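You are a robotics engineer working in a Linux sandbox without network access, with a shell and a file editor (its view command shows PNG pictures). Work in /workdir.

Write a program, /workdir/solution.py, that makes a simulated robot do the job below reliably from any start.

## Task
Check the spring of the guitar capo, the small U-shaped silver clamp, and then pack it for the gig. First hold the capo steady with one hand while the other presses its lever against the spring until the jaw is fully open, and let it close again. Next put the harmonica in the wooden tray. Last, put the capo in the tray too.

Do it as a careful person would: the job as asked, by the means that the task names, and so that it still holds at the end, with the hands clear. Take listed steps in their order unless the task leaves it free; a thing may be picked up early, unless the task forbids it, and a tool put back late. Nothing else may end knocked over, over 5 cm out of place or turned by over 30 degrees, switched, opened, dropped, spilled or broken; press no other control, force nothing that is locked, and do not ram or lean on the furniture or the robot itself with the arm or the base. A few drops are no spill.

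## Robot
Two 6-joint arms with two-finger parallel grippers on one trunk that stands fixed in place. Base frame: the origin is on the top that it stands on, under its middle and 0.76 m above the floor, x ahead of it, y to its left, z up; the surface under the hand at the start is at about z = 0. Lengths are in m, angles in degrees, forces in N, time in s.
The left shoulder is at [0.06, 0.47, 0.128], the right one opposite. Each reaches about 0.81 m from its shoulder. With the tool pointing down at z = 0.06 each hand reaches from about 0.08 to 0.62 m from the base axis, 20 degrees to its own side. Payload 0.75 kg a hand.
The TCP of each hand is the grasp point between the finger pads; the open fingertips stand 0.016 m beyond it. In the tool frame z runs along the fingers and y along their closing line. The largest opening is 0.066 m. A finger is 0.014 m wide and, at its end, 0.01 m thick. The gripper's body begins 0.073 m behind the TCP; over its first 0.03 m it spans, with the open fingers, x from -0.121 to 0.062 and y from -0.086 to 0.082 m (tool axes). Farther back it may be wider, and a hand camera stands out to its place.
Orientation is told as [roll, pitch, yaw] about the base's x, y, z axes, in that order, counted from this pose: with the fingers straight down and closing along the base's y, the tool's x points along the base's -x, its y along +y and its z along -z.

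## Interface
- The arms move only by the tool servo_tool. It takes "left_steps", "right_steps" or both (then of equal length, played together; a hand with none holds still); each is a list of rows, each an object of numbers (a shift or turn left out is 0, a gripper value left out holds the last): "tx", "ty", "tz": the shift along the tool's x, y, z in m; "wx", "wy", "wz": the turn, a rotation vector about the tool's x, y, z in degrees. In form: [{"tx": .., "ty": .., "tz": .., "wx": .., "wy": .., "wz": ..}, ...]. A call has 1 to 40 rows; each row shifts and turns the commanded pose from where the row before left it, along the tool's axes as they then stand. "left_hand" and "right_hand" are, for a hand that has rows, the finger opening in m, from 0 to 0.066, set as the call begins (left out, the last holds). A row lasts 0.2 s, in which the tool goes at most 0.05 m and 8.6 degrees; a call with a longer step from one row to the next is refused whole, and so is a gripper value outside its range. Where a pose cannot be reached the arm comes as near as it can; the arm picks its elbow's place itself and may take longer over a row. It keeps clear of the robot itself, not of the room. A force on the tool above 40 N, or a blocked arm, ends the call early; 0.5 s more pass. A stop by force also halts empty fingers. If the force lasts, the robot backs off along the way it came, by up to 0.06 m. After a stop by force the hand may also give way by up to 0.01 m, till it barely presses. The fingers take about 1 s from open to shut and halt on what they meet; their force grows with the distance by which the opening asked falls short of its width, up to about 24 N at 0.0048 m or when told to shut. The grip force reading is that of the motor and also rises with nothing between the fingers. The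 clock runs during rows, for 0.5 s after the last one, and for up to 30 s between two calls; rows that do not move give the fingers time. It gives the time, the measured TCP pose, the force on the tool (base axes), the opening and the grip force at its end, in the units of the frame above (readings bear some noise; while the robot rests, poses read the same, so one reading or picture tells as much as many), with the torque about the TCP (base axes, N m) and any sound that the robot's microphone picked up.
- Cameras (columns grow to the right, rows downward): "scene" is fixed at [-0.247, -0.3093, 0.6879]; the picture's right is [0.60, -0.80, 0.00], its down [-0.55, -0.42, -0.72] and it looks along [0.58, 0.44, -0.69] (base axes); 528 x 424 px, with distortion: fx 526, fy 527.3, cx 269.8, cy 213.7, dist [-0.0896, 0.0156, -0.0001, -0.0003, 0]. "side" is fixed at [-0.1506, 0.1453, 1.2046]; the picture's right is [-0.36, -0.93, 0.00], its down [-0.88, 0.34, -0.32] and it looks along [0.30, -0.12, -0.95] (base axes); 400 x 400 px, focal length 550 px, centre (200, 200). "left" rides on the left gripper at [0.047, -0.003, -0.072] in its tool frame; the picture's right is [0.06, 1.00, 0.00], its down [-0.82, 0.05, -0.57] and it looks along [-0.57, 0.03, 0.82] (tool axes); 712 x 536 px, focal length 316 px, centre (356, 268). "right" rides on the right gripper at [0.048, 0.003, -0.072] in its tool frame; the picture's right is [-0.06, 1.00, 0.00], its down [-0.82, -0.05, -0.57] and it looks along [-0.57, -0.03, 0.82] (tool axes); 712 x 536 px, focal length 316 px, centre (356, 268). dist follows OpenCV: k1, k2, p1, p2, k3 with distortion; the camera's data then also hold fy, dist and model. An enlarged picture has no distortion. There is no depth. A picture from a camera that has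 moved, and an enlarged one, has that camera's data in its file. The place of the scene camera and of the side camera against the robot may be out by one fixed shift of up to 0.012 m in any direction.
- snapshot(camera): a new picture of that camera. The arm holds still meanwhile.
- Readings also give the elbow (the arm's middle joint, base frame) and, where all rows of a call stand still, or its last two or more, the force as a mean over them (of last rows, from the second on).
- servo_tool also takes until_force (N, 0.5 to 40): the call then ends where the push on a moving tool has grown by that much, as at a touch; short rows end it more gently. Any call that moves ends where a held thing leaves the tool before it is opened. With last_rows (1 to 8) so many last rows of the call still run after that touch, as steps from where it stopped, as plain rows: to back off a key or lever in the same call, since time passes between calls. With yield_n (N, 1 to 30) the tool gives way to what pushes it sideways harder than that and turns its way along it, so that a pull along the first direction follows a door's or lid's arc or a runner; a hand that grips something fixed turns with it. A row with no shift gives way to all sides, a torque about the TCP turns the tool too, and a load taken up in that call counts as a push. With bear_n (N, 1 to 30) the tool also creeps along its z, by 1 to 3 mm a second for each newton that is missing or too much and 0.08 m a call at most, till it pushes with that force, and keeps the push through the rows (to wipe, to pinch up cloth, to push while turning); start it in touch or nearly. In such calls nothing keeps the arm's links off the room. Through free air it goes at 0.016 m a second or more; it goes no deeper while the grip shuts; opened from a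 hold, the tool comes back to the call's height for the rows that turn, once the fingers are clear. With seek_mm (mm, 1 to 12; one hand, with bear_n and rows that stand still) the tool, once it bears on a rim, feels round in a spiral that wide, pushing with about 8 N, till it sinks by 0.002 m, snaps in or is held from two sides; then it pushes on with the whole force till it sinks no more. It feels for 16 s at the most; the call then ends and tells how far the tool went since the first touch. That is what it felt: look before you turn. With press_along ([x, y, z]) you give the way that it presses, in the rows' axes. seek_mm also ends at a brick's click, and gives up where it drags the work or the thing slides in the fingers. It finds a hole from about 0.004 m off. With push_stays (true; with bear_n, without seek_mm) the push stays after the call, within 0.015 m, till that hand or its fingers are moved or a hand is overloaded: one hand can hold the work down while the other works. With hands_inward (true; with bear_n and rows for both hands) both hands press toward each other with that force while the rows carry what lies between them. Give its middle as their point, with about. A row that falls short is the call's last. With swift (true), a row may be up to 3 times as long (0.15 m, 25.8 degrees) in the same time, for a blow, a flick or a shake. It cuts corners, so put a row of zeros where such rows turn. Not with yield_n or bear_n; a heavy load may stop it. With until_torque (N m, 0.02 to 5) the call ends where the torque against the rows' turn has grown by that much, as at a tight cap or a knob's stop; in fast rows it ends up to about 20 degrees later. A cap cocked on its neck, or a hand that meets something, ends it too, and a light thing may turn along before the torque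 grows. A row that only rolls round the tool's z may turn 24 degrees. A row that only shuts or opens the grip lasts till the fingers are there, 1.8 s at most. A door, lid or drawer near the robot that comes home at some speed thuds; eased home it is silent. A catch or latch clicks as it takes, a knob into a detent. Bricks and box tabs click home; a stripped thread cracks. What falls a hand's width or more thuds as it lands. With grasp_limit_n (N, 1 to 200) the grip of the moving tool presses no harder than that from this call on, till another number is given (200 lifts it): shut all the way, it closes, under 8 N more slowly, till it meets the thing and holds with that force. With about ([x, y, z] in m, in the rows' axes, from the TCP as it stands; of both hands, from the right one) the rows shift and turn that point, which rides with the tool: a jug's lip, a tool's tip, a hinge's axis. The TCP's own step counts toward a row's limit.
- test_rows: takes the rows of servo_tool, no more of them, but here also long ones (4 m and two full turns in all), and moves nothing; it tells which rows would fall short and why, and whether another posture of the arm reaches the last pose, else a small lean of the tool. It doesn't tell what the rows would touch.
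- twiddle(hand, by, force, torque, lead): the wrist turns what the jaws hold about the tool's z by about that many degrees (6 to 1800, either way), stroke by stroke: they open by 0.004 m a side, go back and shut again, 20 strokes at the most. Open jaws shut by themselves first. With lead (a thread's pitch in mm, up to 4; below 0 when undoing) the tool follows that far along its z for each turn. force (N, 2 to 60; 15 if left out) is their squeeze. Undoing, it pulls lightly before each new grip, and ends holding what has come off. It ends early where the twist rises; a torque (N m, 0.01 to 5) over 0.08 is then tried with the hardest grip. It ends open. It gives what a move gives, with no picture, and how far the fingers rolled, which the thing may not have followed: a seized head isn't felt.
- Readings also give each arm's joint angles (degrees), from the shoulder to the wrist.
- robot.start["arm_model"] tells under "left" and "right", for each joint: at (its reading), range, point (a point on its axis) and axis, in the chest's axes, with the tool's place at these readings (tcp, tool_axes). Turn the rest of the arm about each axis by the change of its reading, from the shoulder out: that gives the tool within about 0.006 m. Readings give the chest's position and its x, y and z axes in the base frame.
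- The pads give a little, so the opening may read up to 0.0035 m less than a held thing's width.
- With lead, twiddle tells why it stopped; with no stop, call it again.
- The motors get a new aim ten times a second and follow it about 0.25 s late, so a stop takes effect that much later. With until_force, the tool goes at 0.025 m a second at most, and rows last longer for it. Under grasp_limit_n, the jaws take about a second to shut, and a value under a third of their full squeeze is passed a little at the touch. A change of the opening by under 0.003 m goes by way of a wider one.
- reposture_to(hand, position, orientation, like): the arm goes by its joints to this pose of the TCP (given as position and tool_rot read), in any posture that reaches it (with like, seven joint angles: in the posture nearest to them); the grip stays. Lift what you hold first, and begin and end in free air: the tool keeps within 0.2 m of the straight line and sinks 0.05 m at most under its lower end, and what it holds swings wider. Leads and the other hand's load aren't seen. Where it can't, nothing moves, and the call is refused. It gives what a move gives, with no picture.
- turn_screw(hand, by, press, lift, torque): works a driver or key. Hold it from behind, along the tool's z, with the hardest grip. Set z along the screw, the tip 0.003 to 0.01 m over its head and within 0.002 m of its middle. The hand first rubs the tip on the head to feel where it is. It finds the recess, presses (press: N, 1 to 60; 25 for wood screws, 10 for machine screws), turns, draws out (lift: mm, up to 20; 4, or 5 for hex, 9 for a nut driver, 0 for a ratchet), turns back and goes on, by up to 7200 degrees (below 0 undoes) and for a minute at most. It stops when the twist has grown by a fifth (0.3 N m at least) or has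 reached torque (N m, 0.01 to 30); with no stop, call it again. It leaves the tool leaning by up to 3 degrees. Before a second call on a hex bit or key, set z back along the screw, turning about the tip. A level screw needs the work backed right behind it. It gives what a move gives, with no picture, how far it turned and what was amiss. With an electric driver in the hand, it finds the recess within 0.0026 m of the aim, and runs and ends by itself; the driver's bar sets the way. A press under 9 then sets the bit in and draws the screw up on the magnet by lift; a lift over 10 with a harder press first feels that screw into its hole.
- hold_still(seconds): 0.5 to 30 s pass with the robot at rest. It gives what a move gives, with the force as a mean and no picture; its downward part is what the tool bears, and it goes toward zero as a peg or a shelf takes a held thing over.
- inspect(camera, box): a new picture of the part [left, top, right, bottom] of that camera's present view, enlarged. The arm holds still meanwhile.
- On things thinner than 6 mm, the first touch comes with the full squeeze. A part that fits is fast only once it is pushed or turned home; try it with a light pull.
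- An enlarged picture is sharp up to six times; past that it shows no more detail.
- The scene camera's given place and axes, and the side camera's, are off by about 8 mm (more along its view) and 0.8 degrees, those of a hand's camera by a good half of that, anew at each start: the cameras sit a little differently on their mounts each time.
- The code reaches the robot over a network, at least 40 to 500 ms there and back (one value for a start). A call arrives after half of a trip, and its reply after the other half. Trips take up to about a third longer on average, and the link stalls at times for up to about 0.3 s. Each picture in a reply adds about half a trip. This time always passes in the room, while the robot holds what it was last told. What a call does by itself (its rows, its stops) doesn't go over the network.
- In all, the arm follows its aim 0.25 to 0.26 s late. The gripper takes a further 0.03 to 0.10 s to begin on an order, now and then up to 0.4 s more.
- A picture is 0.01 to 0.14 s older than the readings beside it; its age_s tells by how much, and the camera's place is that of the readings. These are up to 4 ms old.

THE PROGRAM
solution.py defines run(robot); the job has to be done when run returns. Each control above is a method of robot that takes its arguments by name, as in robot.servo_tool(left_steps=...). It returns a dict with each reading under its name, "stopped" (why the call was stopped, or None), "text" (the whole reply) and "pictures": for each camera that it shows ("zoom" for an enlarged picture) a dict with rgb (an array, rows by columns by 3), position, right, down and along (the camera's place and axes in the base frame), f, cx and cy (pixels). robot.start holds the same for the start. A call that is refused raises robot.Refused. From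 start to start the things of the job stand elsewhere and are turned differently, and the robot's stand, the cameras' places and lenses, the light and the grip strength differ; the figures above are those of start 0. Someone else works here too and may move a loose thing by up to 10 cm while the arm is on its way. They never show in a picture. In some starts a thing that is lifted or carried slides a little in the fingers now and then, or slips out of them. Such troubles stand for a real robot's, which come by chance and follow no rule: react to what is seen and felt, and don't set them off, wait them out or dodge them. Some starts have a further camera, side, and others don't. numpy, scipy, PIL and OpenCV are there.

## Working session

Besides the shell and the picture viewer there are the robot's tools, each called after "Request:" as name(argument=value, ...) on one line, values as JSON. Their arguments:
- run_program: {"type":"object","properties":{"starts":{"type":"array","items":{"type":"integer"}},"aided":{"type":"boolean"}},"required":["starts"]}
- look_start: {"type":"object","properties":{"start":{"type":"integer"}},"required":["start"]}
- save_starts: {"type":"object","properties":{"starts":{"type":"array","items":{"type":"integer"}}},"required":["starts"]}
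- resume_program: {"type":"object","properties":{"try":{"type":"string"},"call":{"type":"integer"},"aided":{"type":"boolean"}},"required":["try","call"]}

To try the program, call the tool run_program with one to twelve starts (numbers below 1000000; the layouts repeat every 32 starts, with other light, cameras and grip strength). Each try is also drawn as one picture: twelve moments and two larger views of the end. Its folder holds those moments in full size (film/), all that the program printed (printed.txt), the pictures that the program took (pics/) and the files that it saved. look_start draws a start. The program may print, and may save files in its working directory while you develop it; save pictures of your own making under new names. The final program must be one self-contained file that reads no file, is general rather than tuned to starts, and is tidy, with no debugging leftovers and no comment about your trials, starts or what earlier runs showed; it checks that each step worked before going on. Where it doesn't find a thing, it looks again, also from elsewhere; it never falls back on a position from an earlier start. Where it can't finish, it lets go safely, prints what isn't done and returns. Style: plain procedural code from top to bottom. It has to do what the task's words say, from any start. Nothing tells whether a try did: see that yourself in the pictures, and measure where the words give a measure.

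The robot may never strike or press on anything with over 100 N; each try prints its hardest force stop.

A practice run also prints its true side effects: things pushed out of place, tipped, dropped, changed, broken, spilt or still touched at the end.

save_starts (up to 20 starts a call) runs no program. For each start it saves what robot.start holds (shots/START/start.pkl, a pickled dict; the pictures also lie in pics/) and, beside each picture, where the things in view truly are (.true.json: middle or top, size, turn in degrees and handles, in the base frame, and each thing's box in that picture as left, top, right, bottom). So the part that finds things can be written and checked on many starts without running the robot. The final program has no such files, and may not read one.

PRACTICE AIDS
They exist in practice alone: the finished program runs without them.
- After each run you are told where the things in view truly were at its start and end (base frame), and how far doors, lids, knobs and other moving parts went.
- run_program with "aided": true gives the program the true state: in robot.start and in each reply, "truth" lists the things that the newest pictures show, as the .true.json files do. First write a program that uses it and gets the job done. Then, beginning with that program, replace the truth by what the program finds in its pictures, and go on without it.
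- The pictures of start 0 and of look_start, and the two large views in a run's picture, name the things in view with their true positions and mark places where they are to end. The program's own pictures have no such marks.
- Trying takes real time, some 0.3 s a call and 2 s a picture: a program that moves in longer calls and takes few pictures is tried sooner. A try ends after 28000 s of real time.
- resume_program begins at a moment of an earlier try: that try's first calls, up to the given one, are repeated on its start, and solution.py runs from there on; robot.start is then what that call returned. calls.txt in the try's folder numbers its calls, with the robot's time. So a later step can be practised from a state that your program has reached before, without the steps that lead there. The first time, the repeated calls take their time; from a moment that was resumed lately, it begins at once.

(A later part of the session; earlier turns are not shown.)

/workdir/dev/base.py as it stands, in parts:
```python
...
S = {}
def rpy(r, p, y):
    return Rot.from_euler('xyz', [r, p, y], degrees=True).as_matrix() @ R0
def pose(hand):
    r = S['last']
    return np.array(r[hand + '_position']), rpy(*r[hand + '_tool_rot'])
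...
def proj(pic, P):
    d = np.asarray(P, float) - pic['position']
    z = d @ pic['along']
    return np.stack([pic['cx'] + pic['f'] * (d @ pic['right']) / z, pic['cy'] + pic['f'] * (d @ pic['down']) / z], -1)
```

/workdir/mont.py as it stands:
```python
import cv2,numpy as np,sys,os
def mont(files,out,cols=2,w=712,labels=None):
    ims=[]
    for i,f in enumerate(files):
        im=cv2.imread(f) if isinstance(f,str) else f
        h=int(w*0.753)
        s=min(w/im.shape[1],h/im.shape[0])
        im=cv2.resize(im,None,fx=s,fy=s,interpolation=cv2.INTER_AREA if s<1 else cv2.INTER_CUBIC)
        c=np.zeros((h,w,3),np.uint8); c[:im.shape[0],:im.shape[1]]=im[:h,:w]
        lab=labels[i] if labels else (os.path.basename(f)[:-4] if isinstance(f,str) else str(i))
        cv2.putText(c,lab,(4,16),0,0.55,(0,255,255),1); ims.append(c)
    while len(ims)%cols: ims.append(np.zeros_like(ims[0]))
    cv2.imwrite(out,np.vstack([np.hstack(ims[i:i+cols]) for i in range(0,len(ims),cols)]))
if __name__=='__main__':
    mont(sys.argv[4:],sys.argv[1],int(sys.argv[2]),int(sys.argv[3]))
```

View /workdir/pics/a.jpg

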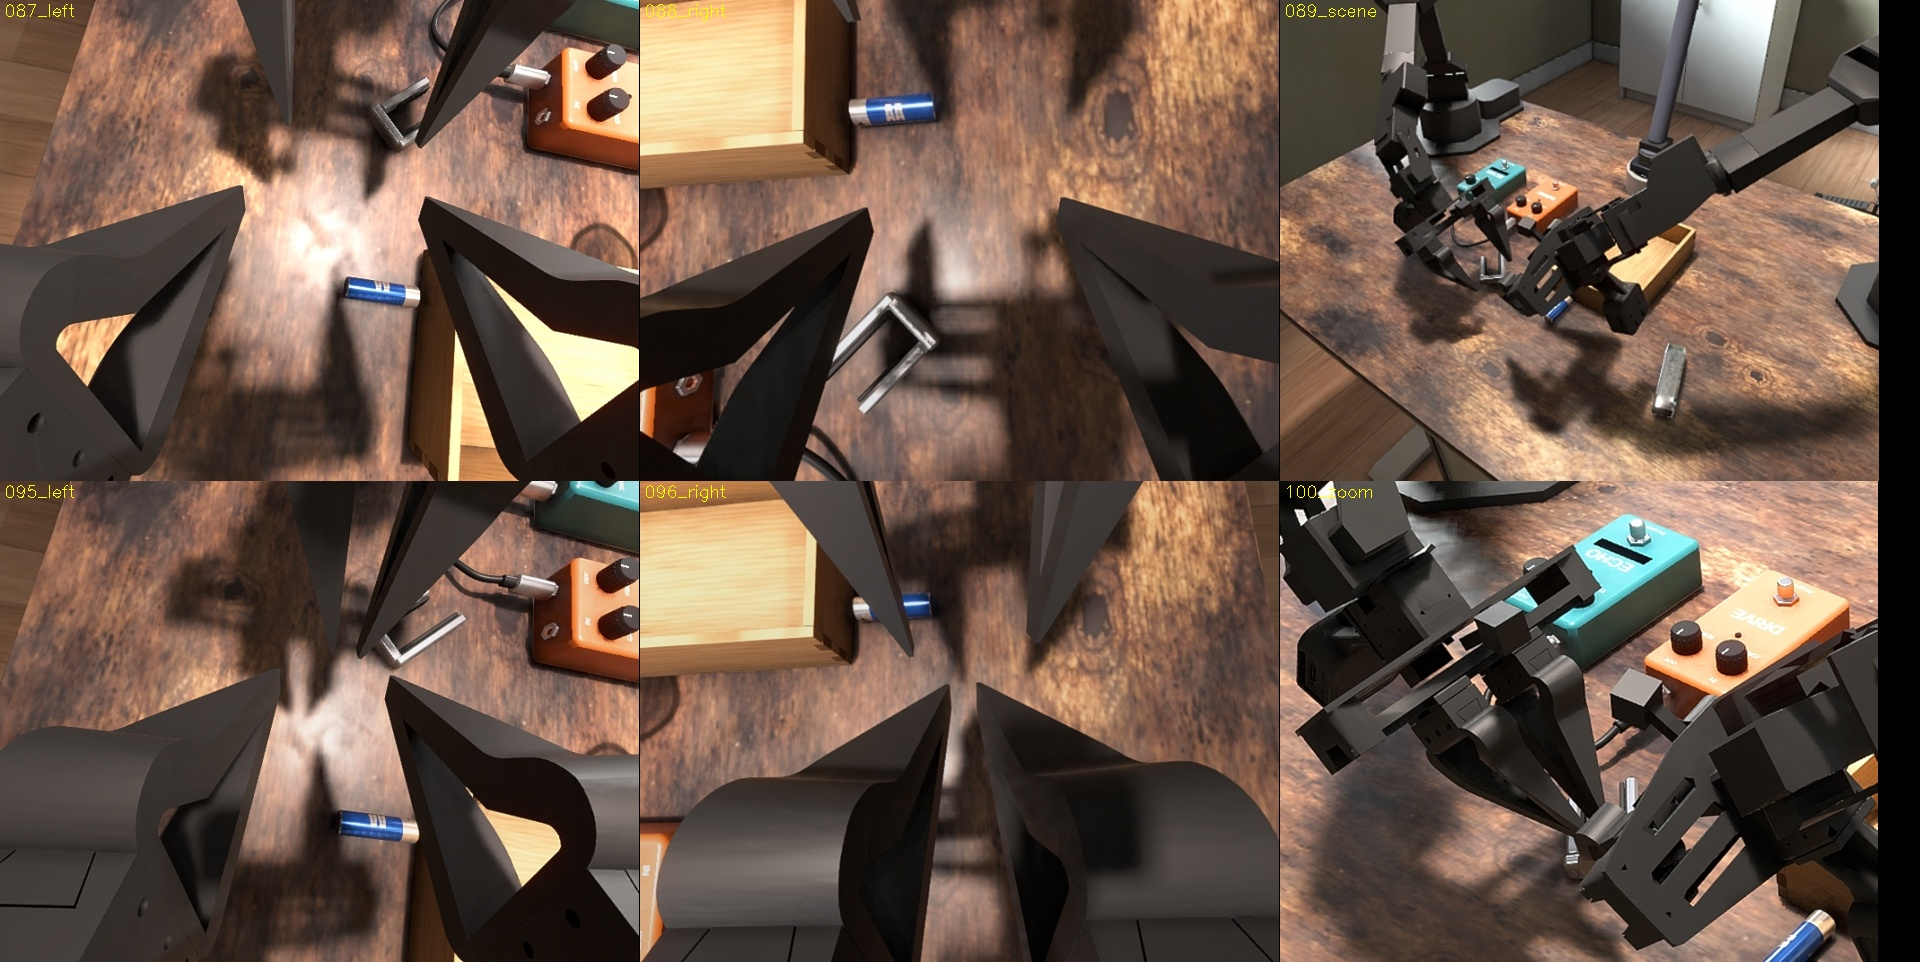

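```bash
cd /workdir; cat > tru.py <<'E'
import json,glob,numpy as np
def truth(s):
    d={}
    for f in glob.glob(f'/workdir/shots/{s}/pics/*.true.json'):
      for t in json.load(open(f))['things']:
        if 'centre' in t: d.setdefault(t['name'],t)
    return d
E
python3 - <<'E'
from tru import *
import cv2,sys
sys.path.insert(0,'dev'); from base import *
A=[]
for s in range(32):
    d=truth(s);c=d['guitar capo'];j=d.get('capo jaw')
    if not j: continue
    a=np.radians(c['yaw']);R=np.array([[np.cos(a),np.sin(a)],[-np.sin(a),np.cos(a)]])
    A.append(np.r_[R@(np.array(j['centre'][:2])-c['centre'][:2]),R@(np.array(j['pivot'][:2])-c['centre'][:2])])
print(np.mean(A,0)*1000,np.std(A,0)*1000)
# rectify the top view on the capo's top plane, by the pose as read
out=[]
for n in('010','017'):
    j=json.load(open(f'runs/003_start0/pics/{n}_zoom.json')); j={k:np.array(v) for k,v in j.items()}
    im=cv2.imread(f'runs/003_start0/pics/{n}_zoom.png')
    a=np.radians(-36);X=np.array([np.cos(a),np.sin(a),0]);Y=np.array([-np.sin(a),np.cos(a),0])
    g=np.mgrid[35:-35:-0.1,-50:50:0.1]/1000
    P=np.array([0.336,-0.143,0.012])+g[1][...,None]*X+g[0][...,None]*Y
    uv=proj(j,P).astype(np.float32)
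    r=cv2.remap(im,uv[...,0],uv[...,1],cv2.INTER_CUBIC)
    for k in range(0,1000,100):
        cv2.line(r,(k,0),(k,12),(0,255,255)); cv2.line(r,(0,k+50),(12,k+50),(0,255,255))
    out.append(r)
cv2.imwrite('pics/a.jpg',np.hstack(out))
E
```

```text
[ -0.4023 -14.217   26.9098 -15.5896] [0.412  0.4488 0.4018 0.4462]
```

View /workdir/pics/a.jpg

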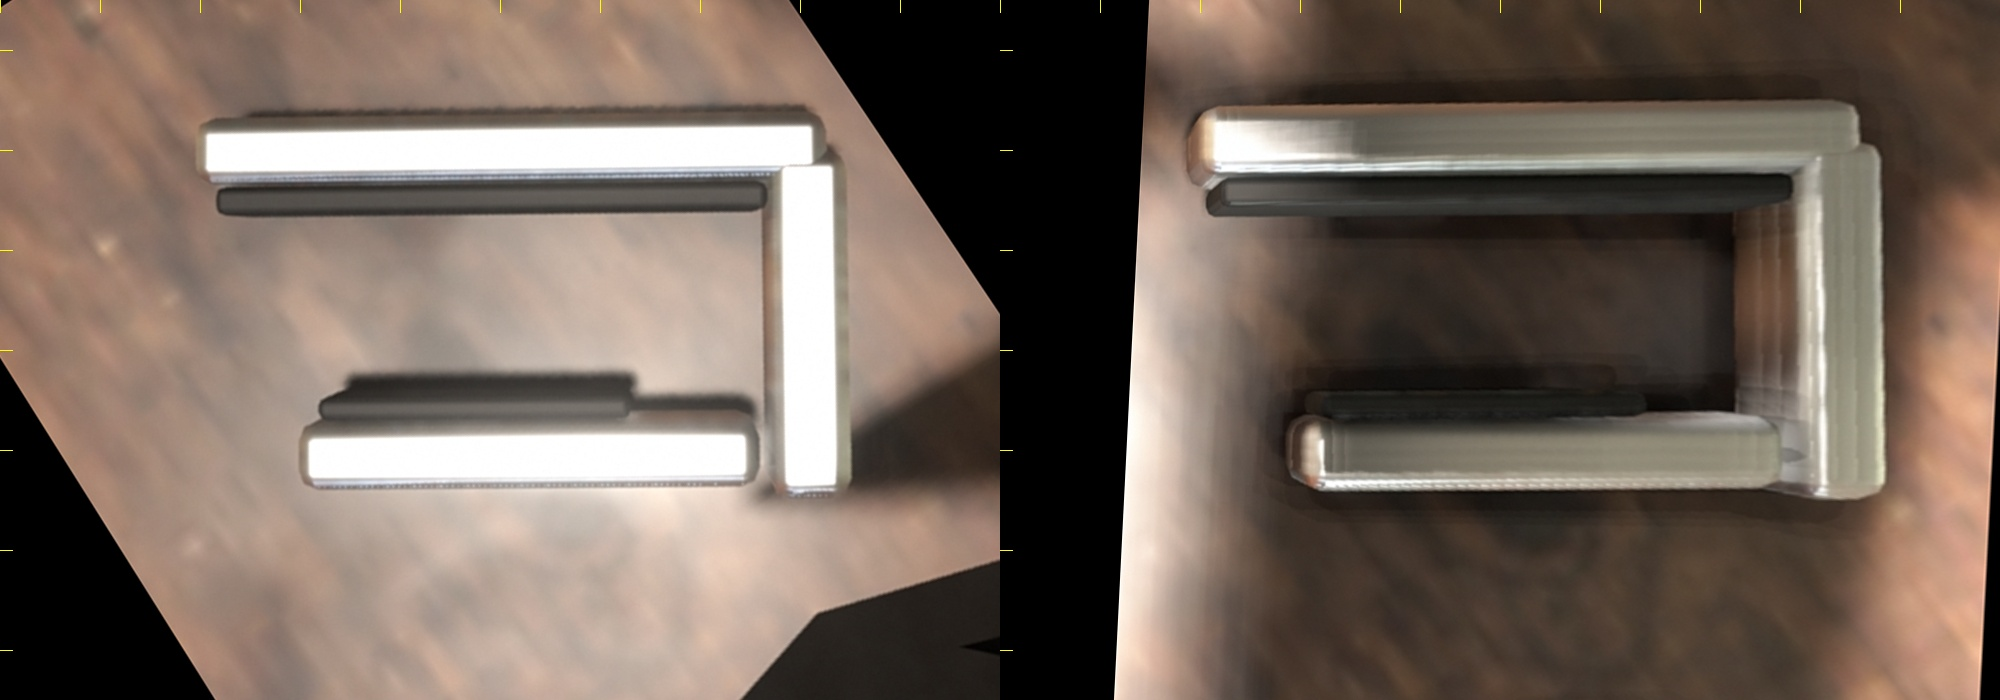

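```bash
cd /workdir; cat > dev/kin.py <<'E'
JOINTS = [0, 1, 3, 4, 5, 6]
def frame(R, p):
    T = np.eye(4); T[:3, :3] = R; T[:3, 3] = p
    return T
def setup(robot):
    st = robot.start; S['last'] = st; S['arm'] = {}
    for h in ('left', 'right'):
        m = st['arm_model'][h]
        a = dict(at=np.array(m['at'])[JOINTS], point=np.array(m['point'])[JOINTS] + st['chest position'], axis=np.array(m['axis'])[JOINTS],
                 home=frame(Rot.from_matrix(np.array(m['tool_axes']).T).as_matrix(), np.array(m['tcp']) + st['chest position']), range=np.array(m['range'])[JOINTS])
        a['axis'] /= np.linalg.norm(a['axis'], axis=1)[:, None]
        S['arm'][h] = a
        a['cmd'] = joints(h)
def fk(h, q, jac=False):
    a = S['arm'][h]; T = np.eye(4); ax = []; pt = []
    for w, p, d in zip(a['axis'], a['point'], np.radians(q - a['at'])):
        ax.append(T[:3, :3] @ w); pt.append(T[:3, :3] @ p + T[:3, 3])
        R = cv2.Rodrigues(w * d)[0]
        T = T @ frame(R, p - R @ p)
    T = T @ a['home']
    if not jac: return T
    return T, np.vstack([np.cross(ax, T[:3, 3] - np.array(pt)).T, np.array(ax).T])
def ik(h, G, q):
    q = np.array(q, float)
    for _ in range(40):
        T, J = fk(h, q, True)
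        e = np.r_[G[:3, 3] - T[:3, 3], cv2.Rodrigues(G[:3, :3] @ T[:3, :3].T)[0].ravel()]
        if np.abs(e).max() < 2e-5: break
        d = np.degrees(np.linalg.solve(J.T @ J + 1e-6 * np.eye(6), J.T @ e))
        q += d * min(1, 15 / np.abs(d).max())
    return q
def tool(h):
    p, R = pose(h)
    return frame(R, p)
def joints(h):
    return ik(h, tool(h), np.array(S['last'][h + '_joint angles'])[JOINTS])
def row(A, B):
    D = np.linalg.inv(A) @ B
    return dict(zip(('tx', 'ty', 'tz', 'wx', 'wy', 'wz'), map(float, np.r_[D[:3, 3], np.degrees(cv2.Rodrigues(D[:3, :3])[0].ravel())])))
def play(robot, h, cs, **kw):
    a = S['arm'][h]
    Ts = [fk(h, c) for c in [a['cmd']] + list(cs)]
    r = robot.servo_tool(**{h + '_steps': [row(A, B) for A, B in zip(Ts, Ts[1:])]}, **kw)
    a['cmd'] = np.array(cs[-1]); S['last'] = r
    return r
E
cat > dev/p3.py <<'E'
def run(robot):
    setup(robot)
    rng = np.random.default_rng(1); log = []
    for h, sg in (('right', -1), ('left', 1)):
        a = S['arm'][h]
        q0 = a['cmd'].copy()
        for P, R in (([0.38, 0.15 * sg, 0.10], rpy(0, 0, 0)), ([0.42, 0.02 * sg, 0.12], rpy(0, 40, 90 * sg)), (None, None)):
            q = ik(h, frame(R, P), a['cmd'] + [0, 0, 0, 20, 0, 60 * (R[0, 0] > -.5)]) if P else q0
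            play(robot, h, np.linspace(a['cmd'], q, 21)[1:]); print(h, q, joints(h) - q, np.array(S['last'][h + '_joint angles'])[JOINTS] - joints(h))
            if not P: break
            for k in range(24):
                c = q + rng.uniform(-2, 2, 6) if k % 2 == 0 else a['cmd'] + rng.uniform(-.5, .5, 6)
                n = [3, 6][k // 2 % 2]
                r = play(robot, h, list(np.linspace(a['cmd'], c, n + 1)[1:]) + [c] * 2)
                log.append((h, a['cmd'].copy(), joints(h), fk(h, joints(h), True)[1].T @ np.r_[r[h + '_ft_force'], r[h + '_ft_torque']], r['t']))
    pickle.dump(log, open('log.pkl', 'wb'))
E
cat dev/base.py dev/kin.py dev/p3.py > solution.py
```

```text
(no output)
```

Request:
run_program(starts=[1,2,3])

```text
start 1: the program ran to its end; ended at 223 s after 102 calls; force stops 0; side effects: none; picture: runs/005_start1/film.png
truly, at the start (base frame, m): guitar capo middle [0.468, -0.086, 0.006], turned 108.0 degrees; capo jaw middle [0.481, -0.082, 0.006], turned to -0.0 degrees (shut 0.0, open 25.0); harmonica middle [0.155, 0.224, 0.011], turned 52.0 degrees; wooden tray top [0.22, 0.03, 0.006], turned 0.0 degrees; drive gain knob middle [0.216, -0.148, 0.043], turned to 135.0 degrees (shut 0.0, open 270.0); drive tone knob middle [0.216, -0.182, 0.043], turned to 135.0 degrees (shut 0.0, open 270.0); patch lead plug middle [0.249, -0.181, 0.018], turned -90.0 degrees; patch lead middle [0.308, -0.225, 0.011]; echo time knob middle [0.216, -0.268, 0.043], turned to 135.0 degrees (shut 0.0, open 270.0); patch lead plug middle [0.249, -0.269, 0.018], turned -90.0 degrees; drive pedal middle [0.18, -0.165, 0.018], turned -90.0 degrees; aa battery middle [0.35, 0.0, 0.007], turned 0.0 degrees; echo mix knob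 middle [0.216, -0.302, 0.043], turned to 135.0 degrees (shut 0.0, open 270.0); echo pedal middle [0.18, -0.285, 0.018], turned -90.0 degrees; wooden tray middle [0.22, 0.03, 0.023], turned 0.0 degrees; power strip switch middle [0.552, 0.365, 0.04], turned to 12.0 degrees (shut -12.0, open 12.0)
truly, at the end (base frame, m): guitar capo middle [0.468, -0.086, 0.006], turned 108.0 degrees; capo jaw middle [0.481, -0.082, 0.006], turned to -0.0 degrees (shut 0.0, open 25.0); harmonica middle [0.155, 0.224, 0.011], turned 52.0 degrees; wooden tray top [0.22, 0.03, 0.006], turned 0.0 degrees; drive gain knob middle [0.216, -0.148, 0.043], turned to 135.0 degrees (shut 0.0, open 270.0); drive tone knob middle [0.216, -0.182, 0.043], turned to 135.0 degrees (shut 0.0, open 270.0); patch lead plug middle [0.249, -0.181, 0.018], turned -90.0 degrees; patch lead middle [0.308, -0.225, 0.011]; echo time knob middle [0.216, -0.268, 0.043], turned to 135.0 degrees (shut 0.0, open 270.0); patch lead plug middle [0.249, -0.269, 0.018], turned -90.0 degrees; drive pedal middle [0.18, -0.165, 0.018], turned -90.0 degrees; aa battery middle [0.35, 0.0, 0.007], turned 0.0 degrees; echo mix knob middle [0.216, -0.302, 0.043], turned to 135.0 degrees (shut 0.0, open 270.0); echo pedal middle [0.18, -0.285, 0.018], turned -90.0 degrees; wooden tray middle [0.22, 0.03, 0.023], turned 0.0 degrees; power strip switch middle [0.552, 0.365, 0.04], turned to 12.0 degrees (shut -12.0, open 12.0)
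truly, parts that move: capo jaw turns from 0 (shut) to 25 (open) degrees: -0 at the start, -0 to -0 on the way, -0 at the end; drive gain knob turns from 0 (shut) to 270 (open) degrees: 135 at the start, 135 to 135 on the way, 135 at the end; drive tone knob turns from 0 (shut) to 270 (open) degrees: 135 at the start, 135 to 135 on the way, 135 at the end; echo time knob turns from 0 (shut) to 270 (open) degrees: 135 at the start, 135 to 135 on the way, 135 at the end; echo mix knob turns from 0 (shut) to 270 (open) degrees: 135 at the start, 135 to 135 on the way, 135 at the end; power strip switch turns from -12 (shut) to 12 (open) degrees: 12 at the start, 12 to 12 on the way, 12 at the end
right [44.9894 21.4185 85.1701  0.0344 73.4394 44.9314] [ 0.1979 -0.5406 -0.8188  0.144   0.7928  0.2586] [ 0.0127  0.0221 -0.0513 -0.0783  0.0678  0.0101]
right [ 41.7756  28.6773  78.6863  38.5265  50.3828 112.44  ] [ 0.0875 -0.5173  0.2207 -0.2792  0.5134 -0.3044] [ 0.0369  0.04   -0.1069 -0.0473  0.0039  0.0644]
right [51.3709 13.8006 72.5227 -0.0419 94.2787 51.3195] [-0.2091  1.4814  0.3962  0.2787 -0.1298  0.2841] [ 0.0382  0.018  -0.0189 -0.0368 -0.0489 -0.0036]
left [44.9965 21.418  85.1851  0.0351 73.4248 44.9483] [ 0.1834 -0.5507 -0.5636  0.0725  0.3363  0.0611] [ 0.0201  0.0327 -0.0215 -0.0076  0.0388 -0.0094]
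left [ 41.7824  28.6871  78.6819  38.5241  50.374  112.4581] [ 0.1552 -0.5151  0.4364 -0.1523  0.376  -0.0529] [-0.0377  0.028  -0.0184 -0.0717  0.05   -0.0052]
left [49.6302  3.6078 80.6495  0.0169 96.4079 49.4913] [ 0.0959  1.0688  0.223   0.2891 -0.5363  0.615 ] [-0.0262  0.0234  0.0275 -0.006   0.0284 -0.0063]

start 2: the program ran to its end; ended at 209 s after 102 calls; force stops 0; side effects: none; picture: runs/005_start2/film.png
truly, at the start (base frame, m): guitar capo middle [0.446, -0.025, 0.006], turned 103.0 degrees; capo jaw middle [0.46, -0.022, 0.006], turned to -0.0 degrees (shut 0.0, open 25.0); harmonica middle [0.159, 0.352, 0.011], turned -70.0 degrees; wooden tray top [0.22, 0.08, 0.006], turned 0.0 degrees; drive gain knob middle [0.216, -0.098, 0.043], turned to 135.0 degrees (shut 0.0, open 270.0); aa battery middle [0.35, 0.05, 0.007], turned 0.0 degrees; drive tone knob middle [0.216, -0.132, 0.043], turned to 135.0 degrees (shut 0.0, open 270.0); wooden tray middle [0.22, 0.08, 0.023], turned 0.0 degrees; patch lead plug middle [0.249, -0.131, 0.018], turned -90.0 degrees; drive pedal footswitch middle [0.144, -0.115, 0.046], slid to -0.0 (shut 0.0, open 0.002); drive pedal middle [0.18, -0.115, 0.018], turned -90.0 degrees; patch lead middle [0.308, -0.175, 0.011]; echo time knob middle [0.216, -0.218, 0.043], turned to 135.0 degrees (shut 0.0, open 270.0); patch lead plug middle [0.249, -0.219, 0.018], turned -90.0 degrees; echo mix knob middle [0.216, -0.252, 0.043], turned to 135.0 degrees (shut 0.0, open 270.0); echo pedal footswitch middle [0.144, -0.235, 0.046], slid to -0.0 (shut 0.0, open 0.002)
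truly, at the end (base frame, m): guitar capo middle [0.446, -0.025, 0.006], turned 103.0 degrees; capo jaw middle [0.46, -0.022, 0.006], turned to -0.0 degrees (shut 0.0, open 25.0); harmonica middle [0.159, 0.352, 0.011], turned -70.0 degrees; wooden tray top [0.22, 0.08, 0.006], turned 0.0 degrees; drive gain knob middle [0.216, -0.098, 0.043], turned to 135.0 degrees (shut 0.0, open 270.0); aa battery middle [0.35, 0.05, 0.007], turned 0.0 degrees; drive tone knob middle [0.216, -0.132, 0.043], turned to 135.0 degrees (shut 0.0, open 270.0); wooden tray middle [0.22, 0.08, 0.023], turned 0.0 degrees; patch lead plug middle [0.249, -0.131, 0.018], turned -90.0 degrees; drive pedal footswitch middle [0.144, -0.115, 0.046], slid to -0.0 (shut 0.0, open 0.002); drive pedal middle [0.18, -0.115, 0.018], turned -90.0 degrees; patch lead middle [0.308, -0.175, 0.011]; echo time knob middle [0.216, -0.218, 0.043], turned to 135.0 degrees (shut 0.0, open 270.0); patch lead plug middle [0.249, -0.219, 0.018], turned -90.0 degrees; echo mix knob middle [0.216, -0.252, 0.043], turned to 135.0 degrees (shut 0.0, open 270.0); echo pedal footswitch middle [0.144, -0.235, 0.046], slid to -0.0 (shut 0.0, open 0.002)
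truly, parts that move: capo jaw turns from 0 (shut) to 25 (open) degrees: -0 at the start, -0 to -0 on the way, -0 at the end; drive gain knob turns from 0 (shut) to 270 (open) degrees: 135 at the start, 135 to 135 on the way, 135 at the end; drive tone knob turns from 0 (shut) to 270 (open) degrees: 135 at the start, 135 to 135 on the way, 135 at the end; drive pedal footswitch slides from 0 (shut) to 2 (open) mm: -0 at the start, -0 to -0 on the way, -0 at the end; echo time knob turns from 0 (shut) to 270 (open) degrees: 135 at the start, 135 to 135 on the way, 135 at the end; echo mix knob turns from 0 (shut) to 270 (open) degrees: 135 at the start, 135 to 135 on the way, 135 at the end; echo pedal footswitch slides from 0 (shut) to 2 (open) mm: -0 at the start, -0 to -0 on the way, -0 at the end
right [44.9746 21.4764 85.1138  0.0388 73.4418 44.9236] [ 0.0928  1.4441 -0.4446  0.3721  0.2017  0.0785] [ 0.0325 -0.0205 -0.0692 -0.0108  0.0565 -0.0022]
right [ 41.7482  28.7511  78.6051  38.5352  50.407  112.432 ] [-0.0035 -0.6754  0.3957  0.1622  0.7966 -0.3527] [ 0.0553 -0.0758  0.0992  0.0025 -0.1036  0.0207]
right [ 63.7177  37.0738  40.9299   0.0038 102.7768  63.5748] [-0.0216 -0.6517  0.2745  0.1379 -0.116   0.4095] [ 0.004  -0.0221  0.0956 -0.0416 -0.0608  0.0157]
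left [44.9742 21.4677 85.1339  0.0305 73.433  44.924 ] [-0.2062 -0.4633 -0.4439  0.0022  0.3417 -0.208 ] [ 0.032  -0.0044  0.01    0.0673  0.0253 -0.016 ]
left [ 41.7551  28.7415  78.6193  38.5291  50.4047 112.4345] [ 0.2258 -0.5133  0.6454 -0.3943  0.0774 -0.3316] [ 0.0191 -0.0282  0.0352 -0.0348  0.018  -0.0029]
left [ 38.302   -1.2433  81.16     0.0984 100.6997  38.1781] [ 0.0922  1.1293  0.0403  0.5861 -0.6056  0.2864] [ 0.0058 -0.086  -0.0003  0.0155  0.0059 -0.0645]

start 3: the program ran to its end; ended at 218 s after 102 calls; force stops 0; side effects: none; picture: runs/005_start3/film.png
truly, at the start (base frame, m): guitar capo middle [0.445, -0.07, 0.006], turned 54.0 degrees; capo jaw middle [0.456, -0.079, 0.006], turned to -0.0 degrees (shut 0.0, open 25.0); harmonica middle [0.165, 0.334, 0.011], turned 173.0 degrees; wooden tray top [0.17, 0.08, 0.006], turned 0.0 degrees; patch lead middle [0.258, -0.175, 0.011]; patch lead plug middle [0.199, -0.131, 0.018], turned -90.0 degrees; drive gain knob middle [0.166, -0.098, 0.043], turned to 135.0 degrees (shut 0.0, open 270.0); drive tone knob middle [0.166, -0.132, 0.043], turned to 135.0 degrees (shut 0.0, open 270.0); aa battery middle [0.3, 0.05, 0.007], turned 0.0 degrees; patch lead plug middle [0.199, -0.219, 0.018], turned -90.0 degrees; echo time knob middle [0.166, -0.218, 0.043], turned to 135.0 degrees (shut 0.0, open 270.0); power strip switch middle [0.502, 0.415, 0.04], turned to 12.0 degrees (shut -12.0, open 12.0); drive pedal middle [0.13, -0.115, 0.018], turned -90.0 degrees; echo mix knob middle [0.166, -0.252, 0.043], turned to 135.0 degrees (shut 0.0, open 270.0); wooden tray middle [0.17, 0.08, 0.023], turned 0.0 degrees; echo pedal middle [0.13, -0.235, 0.018], turned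 -90.0 degrees
truly, at the end (base frame, m): guitar capo middle [0.445, -0.07, 0.006], turned 54.0 degrees; capo jaw middle [0.456, -0.079, 0.006], turned to -0.0 degrees (shut 0.0, open 25.0); harmonica middle [0.165, 0.334, 0.011], turned 173.0 degrees; wooden tray top [0.17, 0.08, 0.006], turned 0.0 degrees; patch lead middle [0.258, -0.175, 0.011]; patch lead plug middle [0.199, -0.131, 0.018], turned -90.0 degrees; drive gain knob middle [0.166, -0.098, 0.043], turned to 135.0 degrees (shut 0.0, open 270.0); drive tone knob middle [0.166, -0.132, 0.043], turned to 135.0 degrees (shut 0.0, open 270.0); aa battery middle [0.3, 0.05, 0.007], turned 0.0 degrees; patch lead plug middle [0.199, -0.219, 0.018], turned -90.0 degrees; echo time knob middle [0.166, -0.218, 0.043], turned to 135.0 degrees (shut 0.0, open 270.0); power strip switch middle [0.502, 0.415, 0.04], turned to 12.0 degrees (shut -12.0, open 12.0); drive pedal middle [0.13, -0.115, 0.018], turned -90.0 degrees; wooden tray middle [0.17, 0.08, 0.023], turned 0.0 degrees; echo mix knob middle [0.166, -0.252, 0.043], turned to 135.0 degrees (shut 0.0, open 270.0); echo pedal middle [0.13, -0.235, 0.018], turned -90.0 degrees
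truly, parts that move: capo jaw turns from 0 (shut) to 25 (open) degrees: -0 at the start, -0 to -0 on the way, -0 at the end; drive gain knob turns from 0 (shut) to 270 (open) degrees: 135 at the start, 135 to 135 on the way, 135 at the end; drive tone knob turns from 0 (shut) to 270 (open) degrees: 135 at the start, 135 to 135 on the way, 135 at the end; echo time knob turns from 0 (shut) to 270 (open) degrees: 135 at the start, 135 to 135 on the way, 135 at the end; power strip switch turns from -12 (shut) to 12 (open) degrees: 12 at the start, 12 to 12 on the way, 12 at the end; echo mix knob turns from 0 (shut) to 270 (open) degrees: 135 at the start, 135 to 135 on the way, 135 at the end
right [45.0038 21.4495 85.1366  0.0362 73.4412 44.9444] [ 0.2128  1.2473 -0.3296  0.0051  0.3549  0.2045] [-0.0166  0.0033 -0.007   0.0587  0.0039 -0.0489]
right [ 41.7878  28.7265  78.608   38.5069  50.4002 112.4782] [ 0.1103 -0.6923  0.5544 -0.2695  0.257  -0.2156] [ 0.0019 -0.0342  0.0377 -0.0374  0.0428  0.0374]
right [53.0719 23.1695 59.5074  0.0772 98.1256 52.9304] [-0.2249  1.0808  0.4425  0.3534 -0.1454  0.3984] [-0.047   0.0497  0.05   -0.0307  0.0198  0.0711]
left [44.9776 21.4238 85.1733  0.0293 73.4329 44.9277] [-0.0909 -0.5471  0.1227 -0.146   0.8489  0.1488] [ 0.0134 -0.0767  0.104   0.0167 -0.1818 -0.0765]
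left [ 41.7627  28.6926  78.6826  38.5288  50.3845 112.4321] [ 0.1373 -0.5277  0.5336 -0.1992  0.4021 -0.6159] [-0.0001  0.0352 -0.0162  0.0705 -0.0866 -0.0162]
left [40.3899  7.03   87.2396  0.0449 86.4029 40.3444] [ 0.3103  1.3811 -0.2031  0.1725 -0.5286  0.4902] [-0.0002 -0.0111 -0.0366  0.0826  0.0257 -0.0347]
```

```bash
cd /workdir; python3 - <<'E'
import pickle,numpy as np,cv2
np.set_printoptions(precision=2,suppress=True,linewidth=200)
img=np.full((3*300,6*320,3),255,np.uint8)
for si,s in enumerate((1,2,3)):
    L=pickle.load(open(f'runs/005_start{s}/log.pkl','rb'))
    for b in range(4):
        l=L[b*24:b*24+24]
        c=np.array([x[1] for x in l]);q=np.array([x[2] for x in l]);tau=np.array([x[3] for x in l])
        e=(c-q)[1:];dq=np.diff(q,axis=0)
        up=[np.median(e[dq[:,j]>0.25,j]) for j in range(6)];dn=[np.median(e[dq[:,j]<-0.25,j]) for j in range(6)]
        k=[np.polyfit(e[:,j],tau[1:,j],1)[0] for j in range(6)]
        print(s,l[0][0],'up',np.array(up),'down',np.array(dn),'Nm/deg',np.array(k))
        for j in range(6):
            for x,y in zip(dq[:,j],e[:,j]):
                cv2.circle(img,(int(j*320+160+x*50),int(si*300+150-y*90)),2,[(255,0,0),(255,160,0),(0,0,255),(0,160,255)][b],-1)
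            cv2.line(img,(j*320,si*300+150),(j*320+310,si*300+150),(180,180,180));cv2.line(img,(j*320+160,si*300),(j*320+160,si*300+290),(180,180,180))
cv2.imwrite('pics/a.png',img)
E
```

```text
1 right up [0.09 0.7  0.5  0.06 0.13 0.26] down [-0.18 -1.5  -0.29 -0.13 -0.33  0.02] Nm/deg [-1.27 -0.83 -6.22 -0.42  0.26 -0.08]
1 right up [ 0.1   0.76  0.1   0.3   0.02 -0.08] down [-0.09 -1.54 -0.23  0.16 -0.26 -0.24] Nm/deg [-0.42 -1.5  -6.74 -0.28 -2.51 -0.11]
1 left up [ 0.06  0.76  0.55 -0.05  0.09  0.12] down [-0.18 -1.67 -0.3  -0.23 -0.23 -0.17] Nm/deg [-2.04  0.08 -8.53 -0.43 -2.71 -0.05]
1 left up [ 0.03  0.5   0.29  0.06  0.12 -0.17] down [-0.23 -1.91 -0.5   0.04 -0.27 -0.13] Nm/deg [-5.35 -1.4  -7.51 -0.5  -4.97  0.01]
2 right up [ 0.19  0.82  0.35 -0.37  0.18  0.12] down [-0.11 -1.39 -0.43 -0.65 -0.27  0.14] Nm/deg [-0.65 -0.62 -8.39 -0.43 -0.18  0.02]
2 right up [ 0.15  0.83 -0.05 -0.25 -0.09  0.01] down [ 0.02 -1.49 -0.51 -0.38 -0.27  0.09] Nm/deg [ 0.14 -1.83 -8.5  -0.94 -2.25  0.01]
2 left up [ 0.05  0.47  0.39  0.16 -0.19  0.08] down [-0.17 -1.91 -0.22 -0.05 -0.34 -0.15] Nm/deg [-1.21  0.09 -8.9  -0.28 -0.23 -0.06]
2 left up [ 0.03  0.3   0.25  0.21 -0.03 -0.21] down [-0.19 -2.05 -0.28  0.24 -0.18  0.01] Nm/deg [-4.28 -1.67 -5.72 -0.39 -2.56  0.03]
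3 right up [ 0.12  0.87  0.13 -0.01  0.05  0.01] down [-0.07 -1.3  -0.3  -0.14 -0.08 -0.13] Nm/deg [-1.15 -1.05 -6.82 -0.62  1.02  0.  ]
3 right up [ 0.15  0.76 -0.09  0.01  0.16  0.02] down [-0.04 -1.2  -0.59  0.05 -0.08 -0.03] Nm/deg [-0.56 -1.87 -4.27 -1.09 -0.28 -0.1 ]
3 left up [0.05 0.65 0.3  0.29 0.08 0.03] down [-0.23 -1.49 -0.05 -0.11 -0.28 -0.09] Nm/deg [-1.32 -0.13 -7.16 -0.21 -1.35 -0.08]
3 left up [ 0.01  0.67  0.22  0.46 -0.11 -0.16] down [-0.2  -1.71 -0.32  0.3  -0.22  0.01] Nm/deg [-4.9  -1.39 -4.44 -0.27 -3.63 -0.03]
```

View /workdir/pics/a.png

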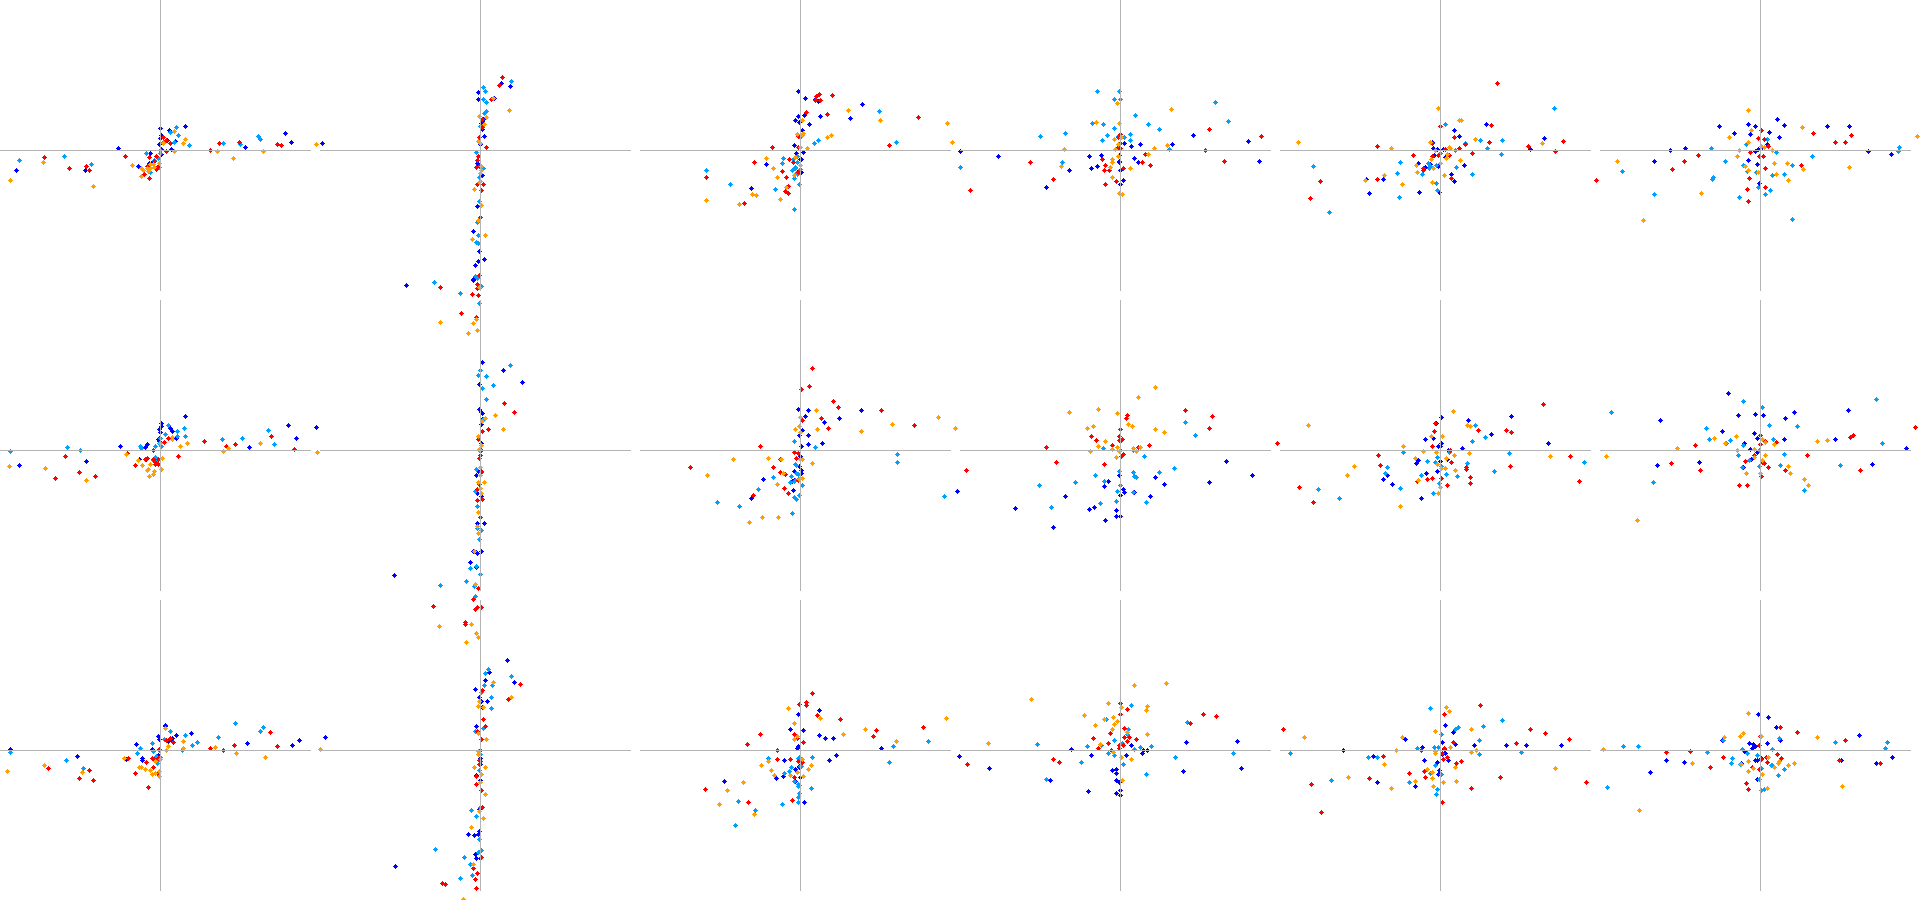

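```bash
cd /workdir
python3 - <<'E'
import cv2,numpy as np
rows=[]
for h in('left','right'):
  for ss in ((0,1,2),(3,5,7)):
    r=[]
    for s in ss:
        im=cv2.imread(f'shots/{s}/pics/000_{h}.png')[150:330,196:536]
        im=(255*(im/255.)**0.6).astype(np.uint8)
        im=cv2.resize(im,None,fx=1.9,fy=1.9,interpolation=cv2.INTER_CUBIC); cv2.putText(im,f'{h}{s}',(5,20),0,.6,(0,255,255)); r.append(im)
    rows.append(np.hstack(r))
cv2.imwrite('pics/a.jpg',np.vstack(rows))
E
```

```text
(no output)
```

View /workdir/pics/a.jpg

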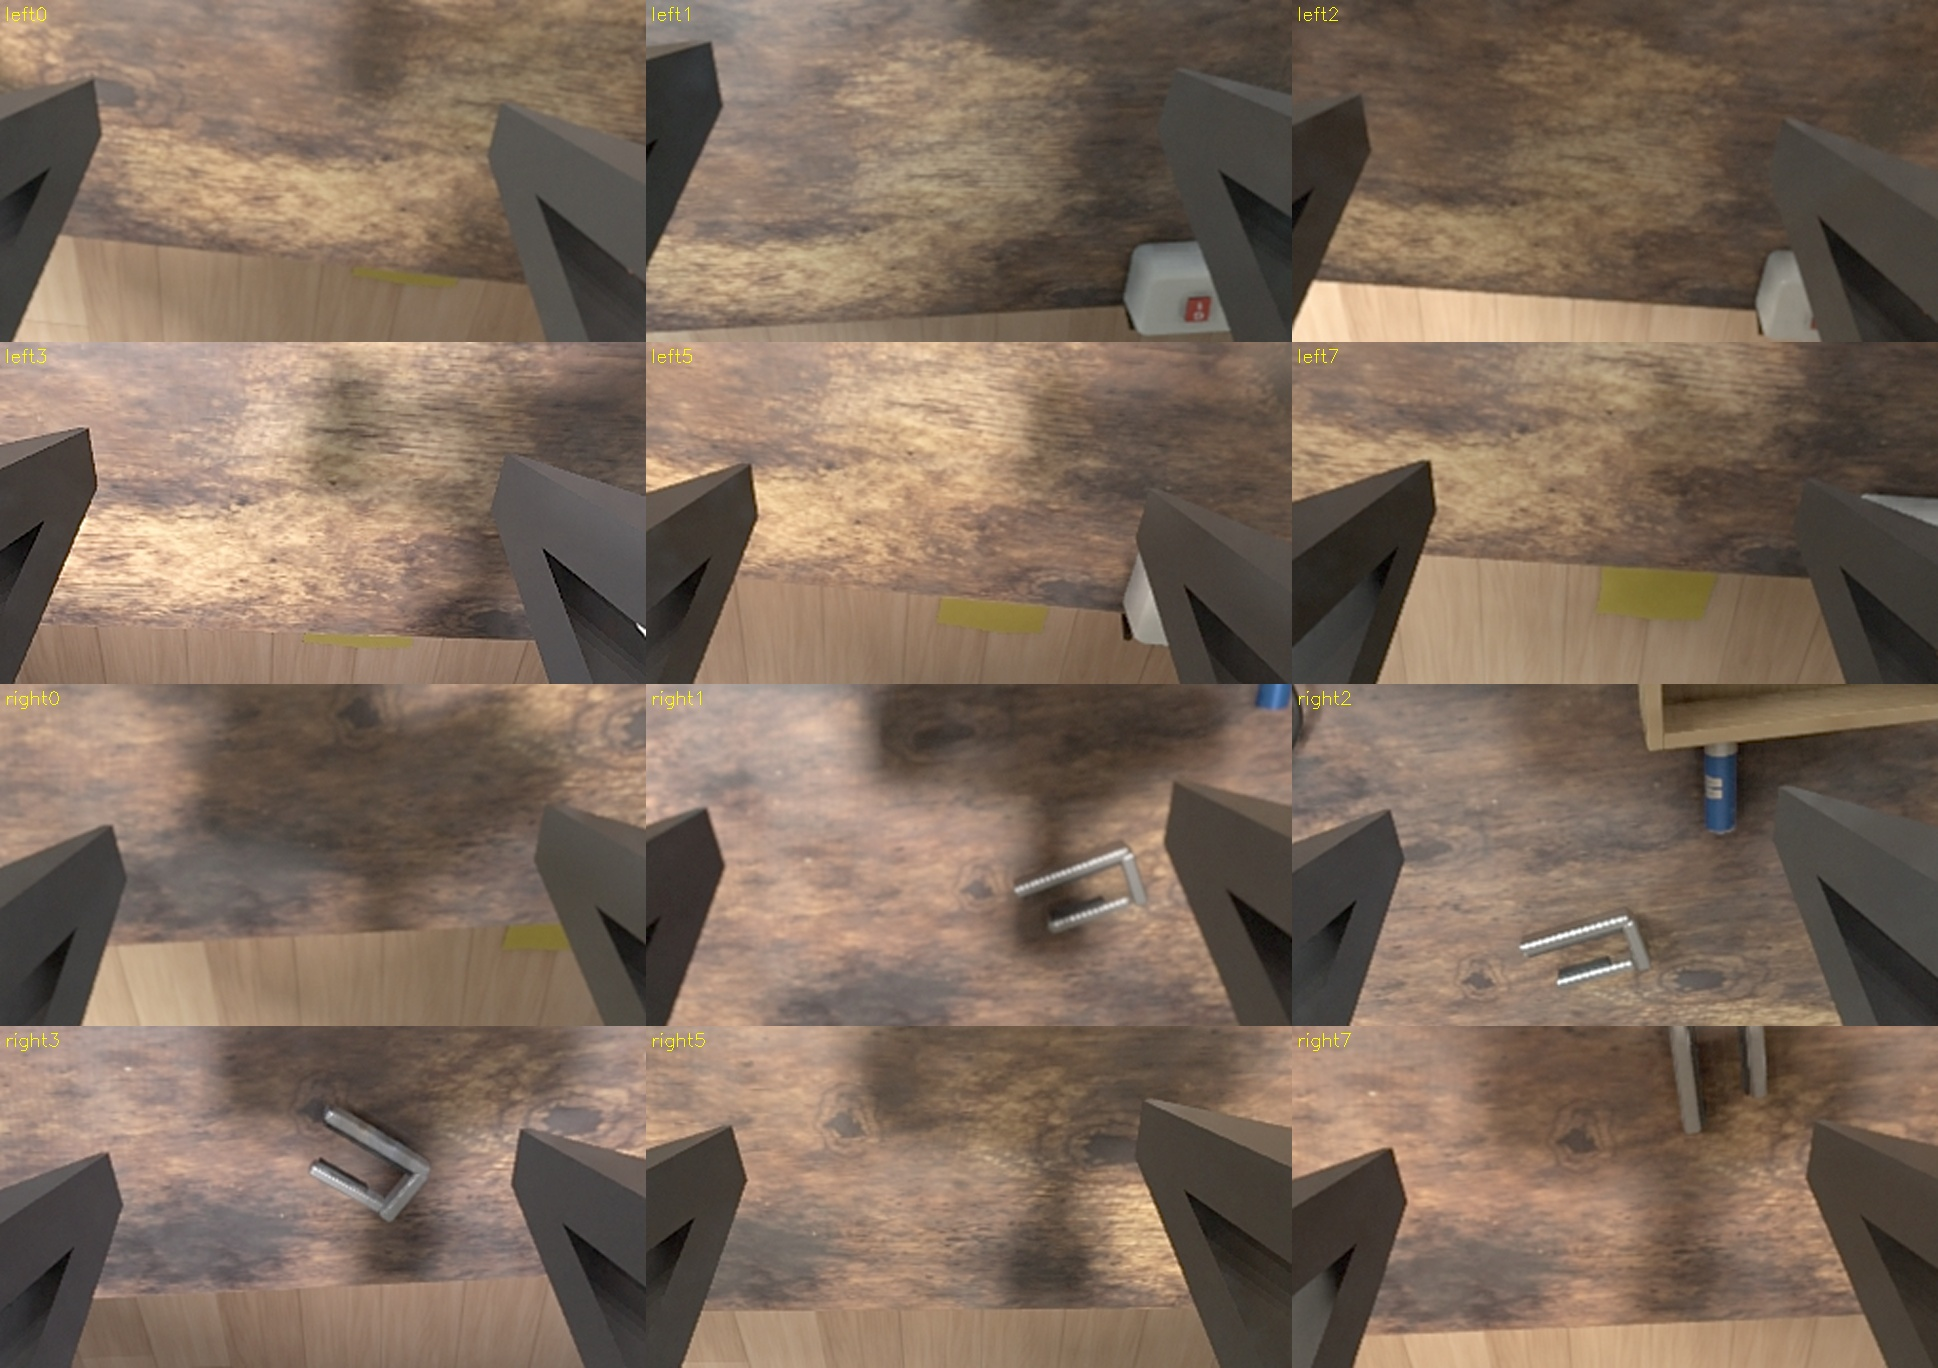

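```bash
cd /workdir; python3 - <<'E'
import cv2,numpy as np,json
tiles=[]
for s in range(32):
  for h in('right','left'):
    for t in json.load(open(f'shots/{s}/pics/000_{h}.true.json'))['things']:
        if t['name'] in('guitar capo','harmonica') and 'box' in t:
            b=t['box'];u=(b[0]+b[2])//2;v=(b[1]+b[3])//2
            if b[1]<3 or u<70 or u>640: continue
            im=cv2.imread(f'shots/{s}/pics/000_{h}.png')
            im=cv2.copyMakeBorder(im,80,80,80,80,0)[v+5:v+155,u+5:u+155]
            f=cv2.GaussianBlur(im.astype(np.float32),(0,0),0.8)+6
            rg=np.log(f[...,2]/f[...,1]); rb=np.log(f[...,2]/f[...,0])
            g=lambda x:cv2.cvtColor(np.clip(x,0,255).astype(np.uint8),cv2.COLOR_GRAY2BGR)
            im=im.copy();cv2.putText(im,f'{h[0]}{s}',(2,12),0,.4,(0,255,255))
            tiles.append(np.vstack([im,g(60+rg*500),g(60+rb*280)]))
print(len(tiles))
tiles=tiles[:39]
while len(tiles)%13: tiles.append(tiles[0]*0)
cv2.imwrite('pics/a.jpg',np.vstack([np.hstack(tiles[i:i+13]) for i in range(0,len(tiles),13)]))
E
```

```text
42
```

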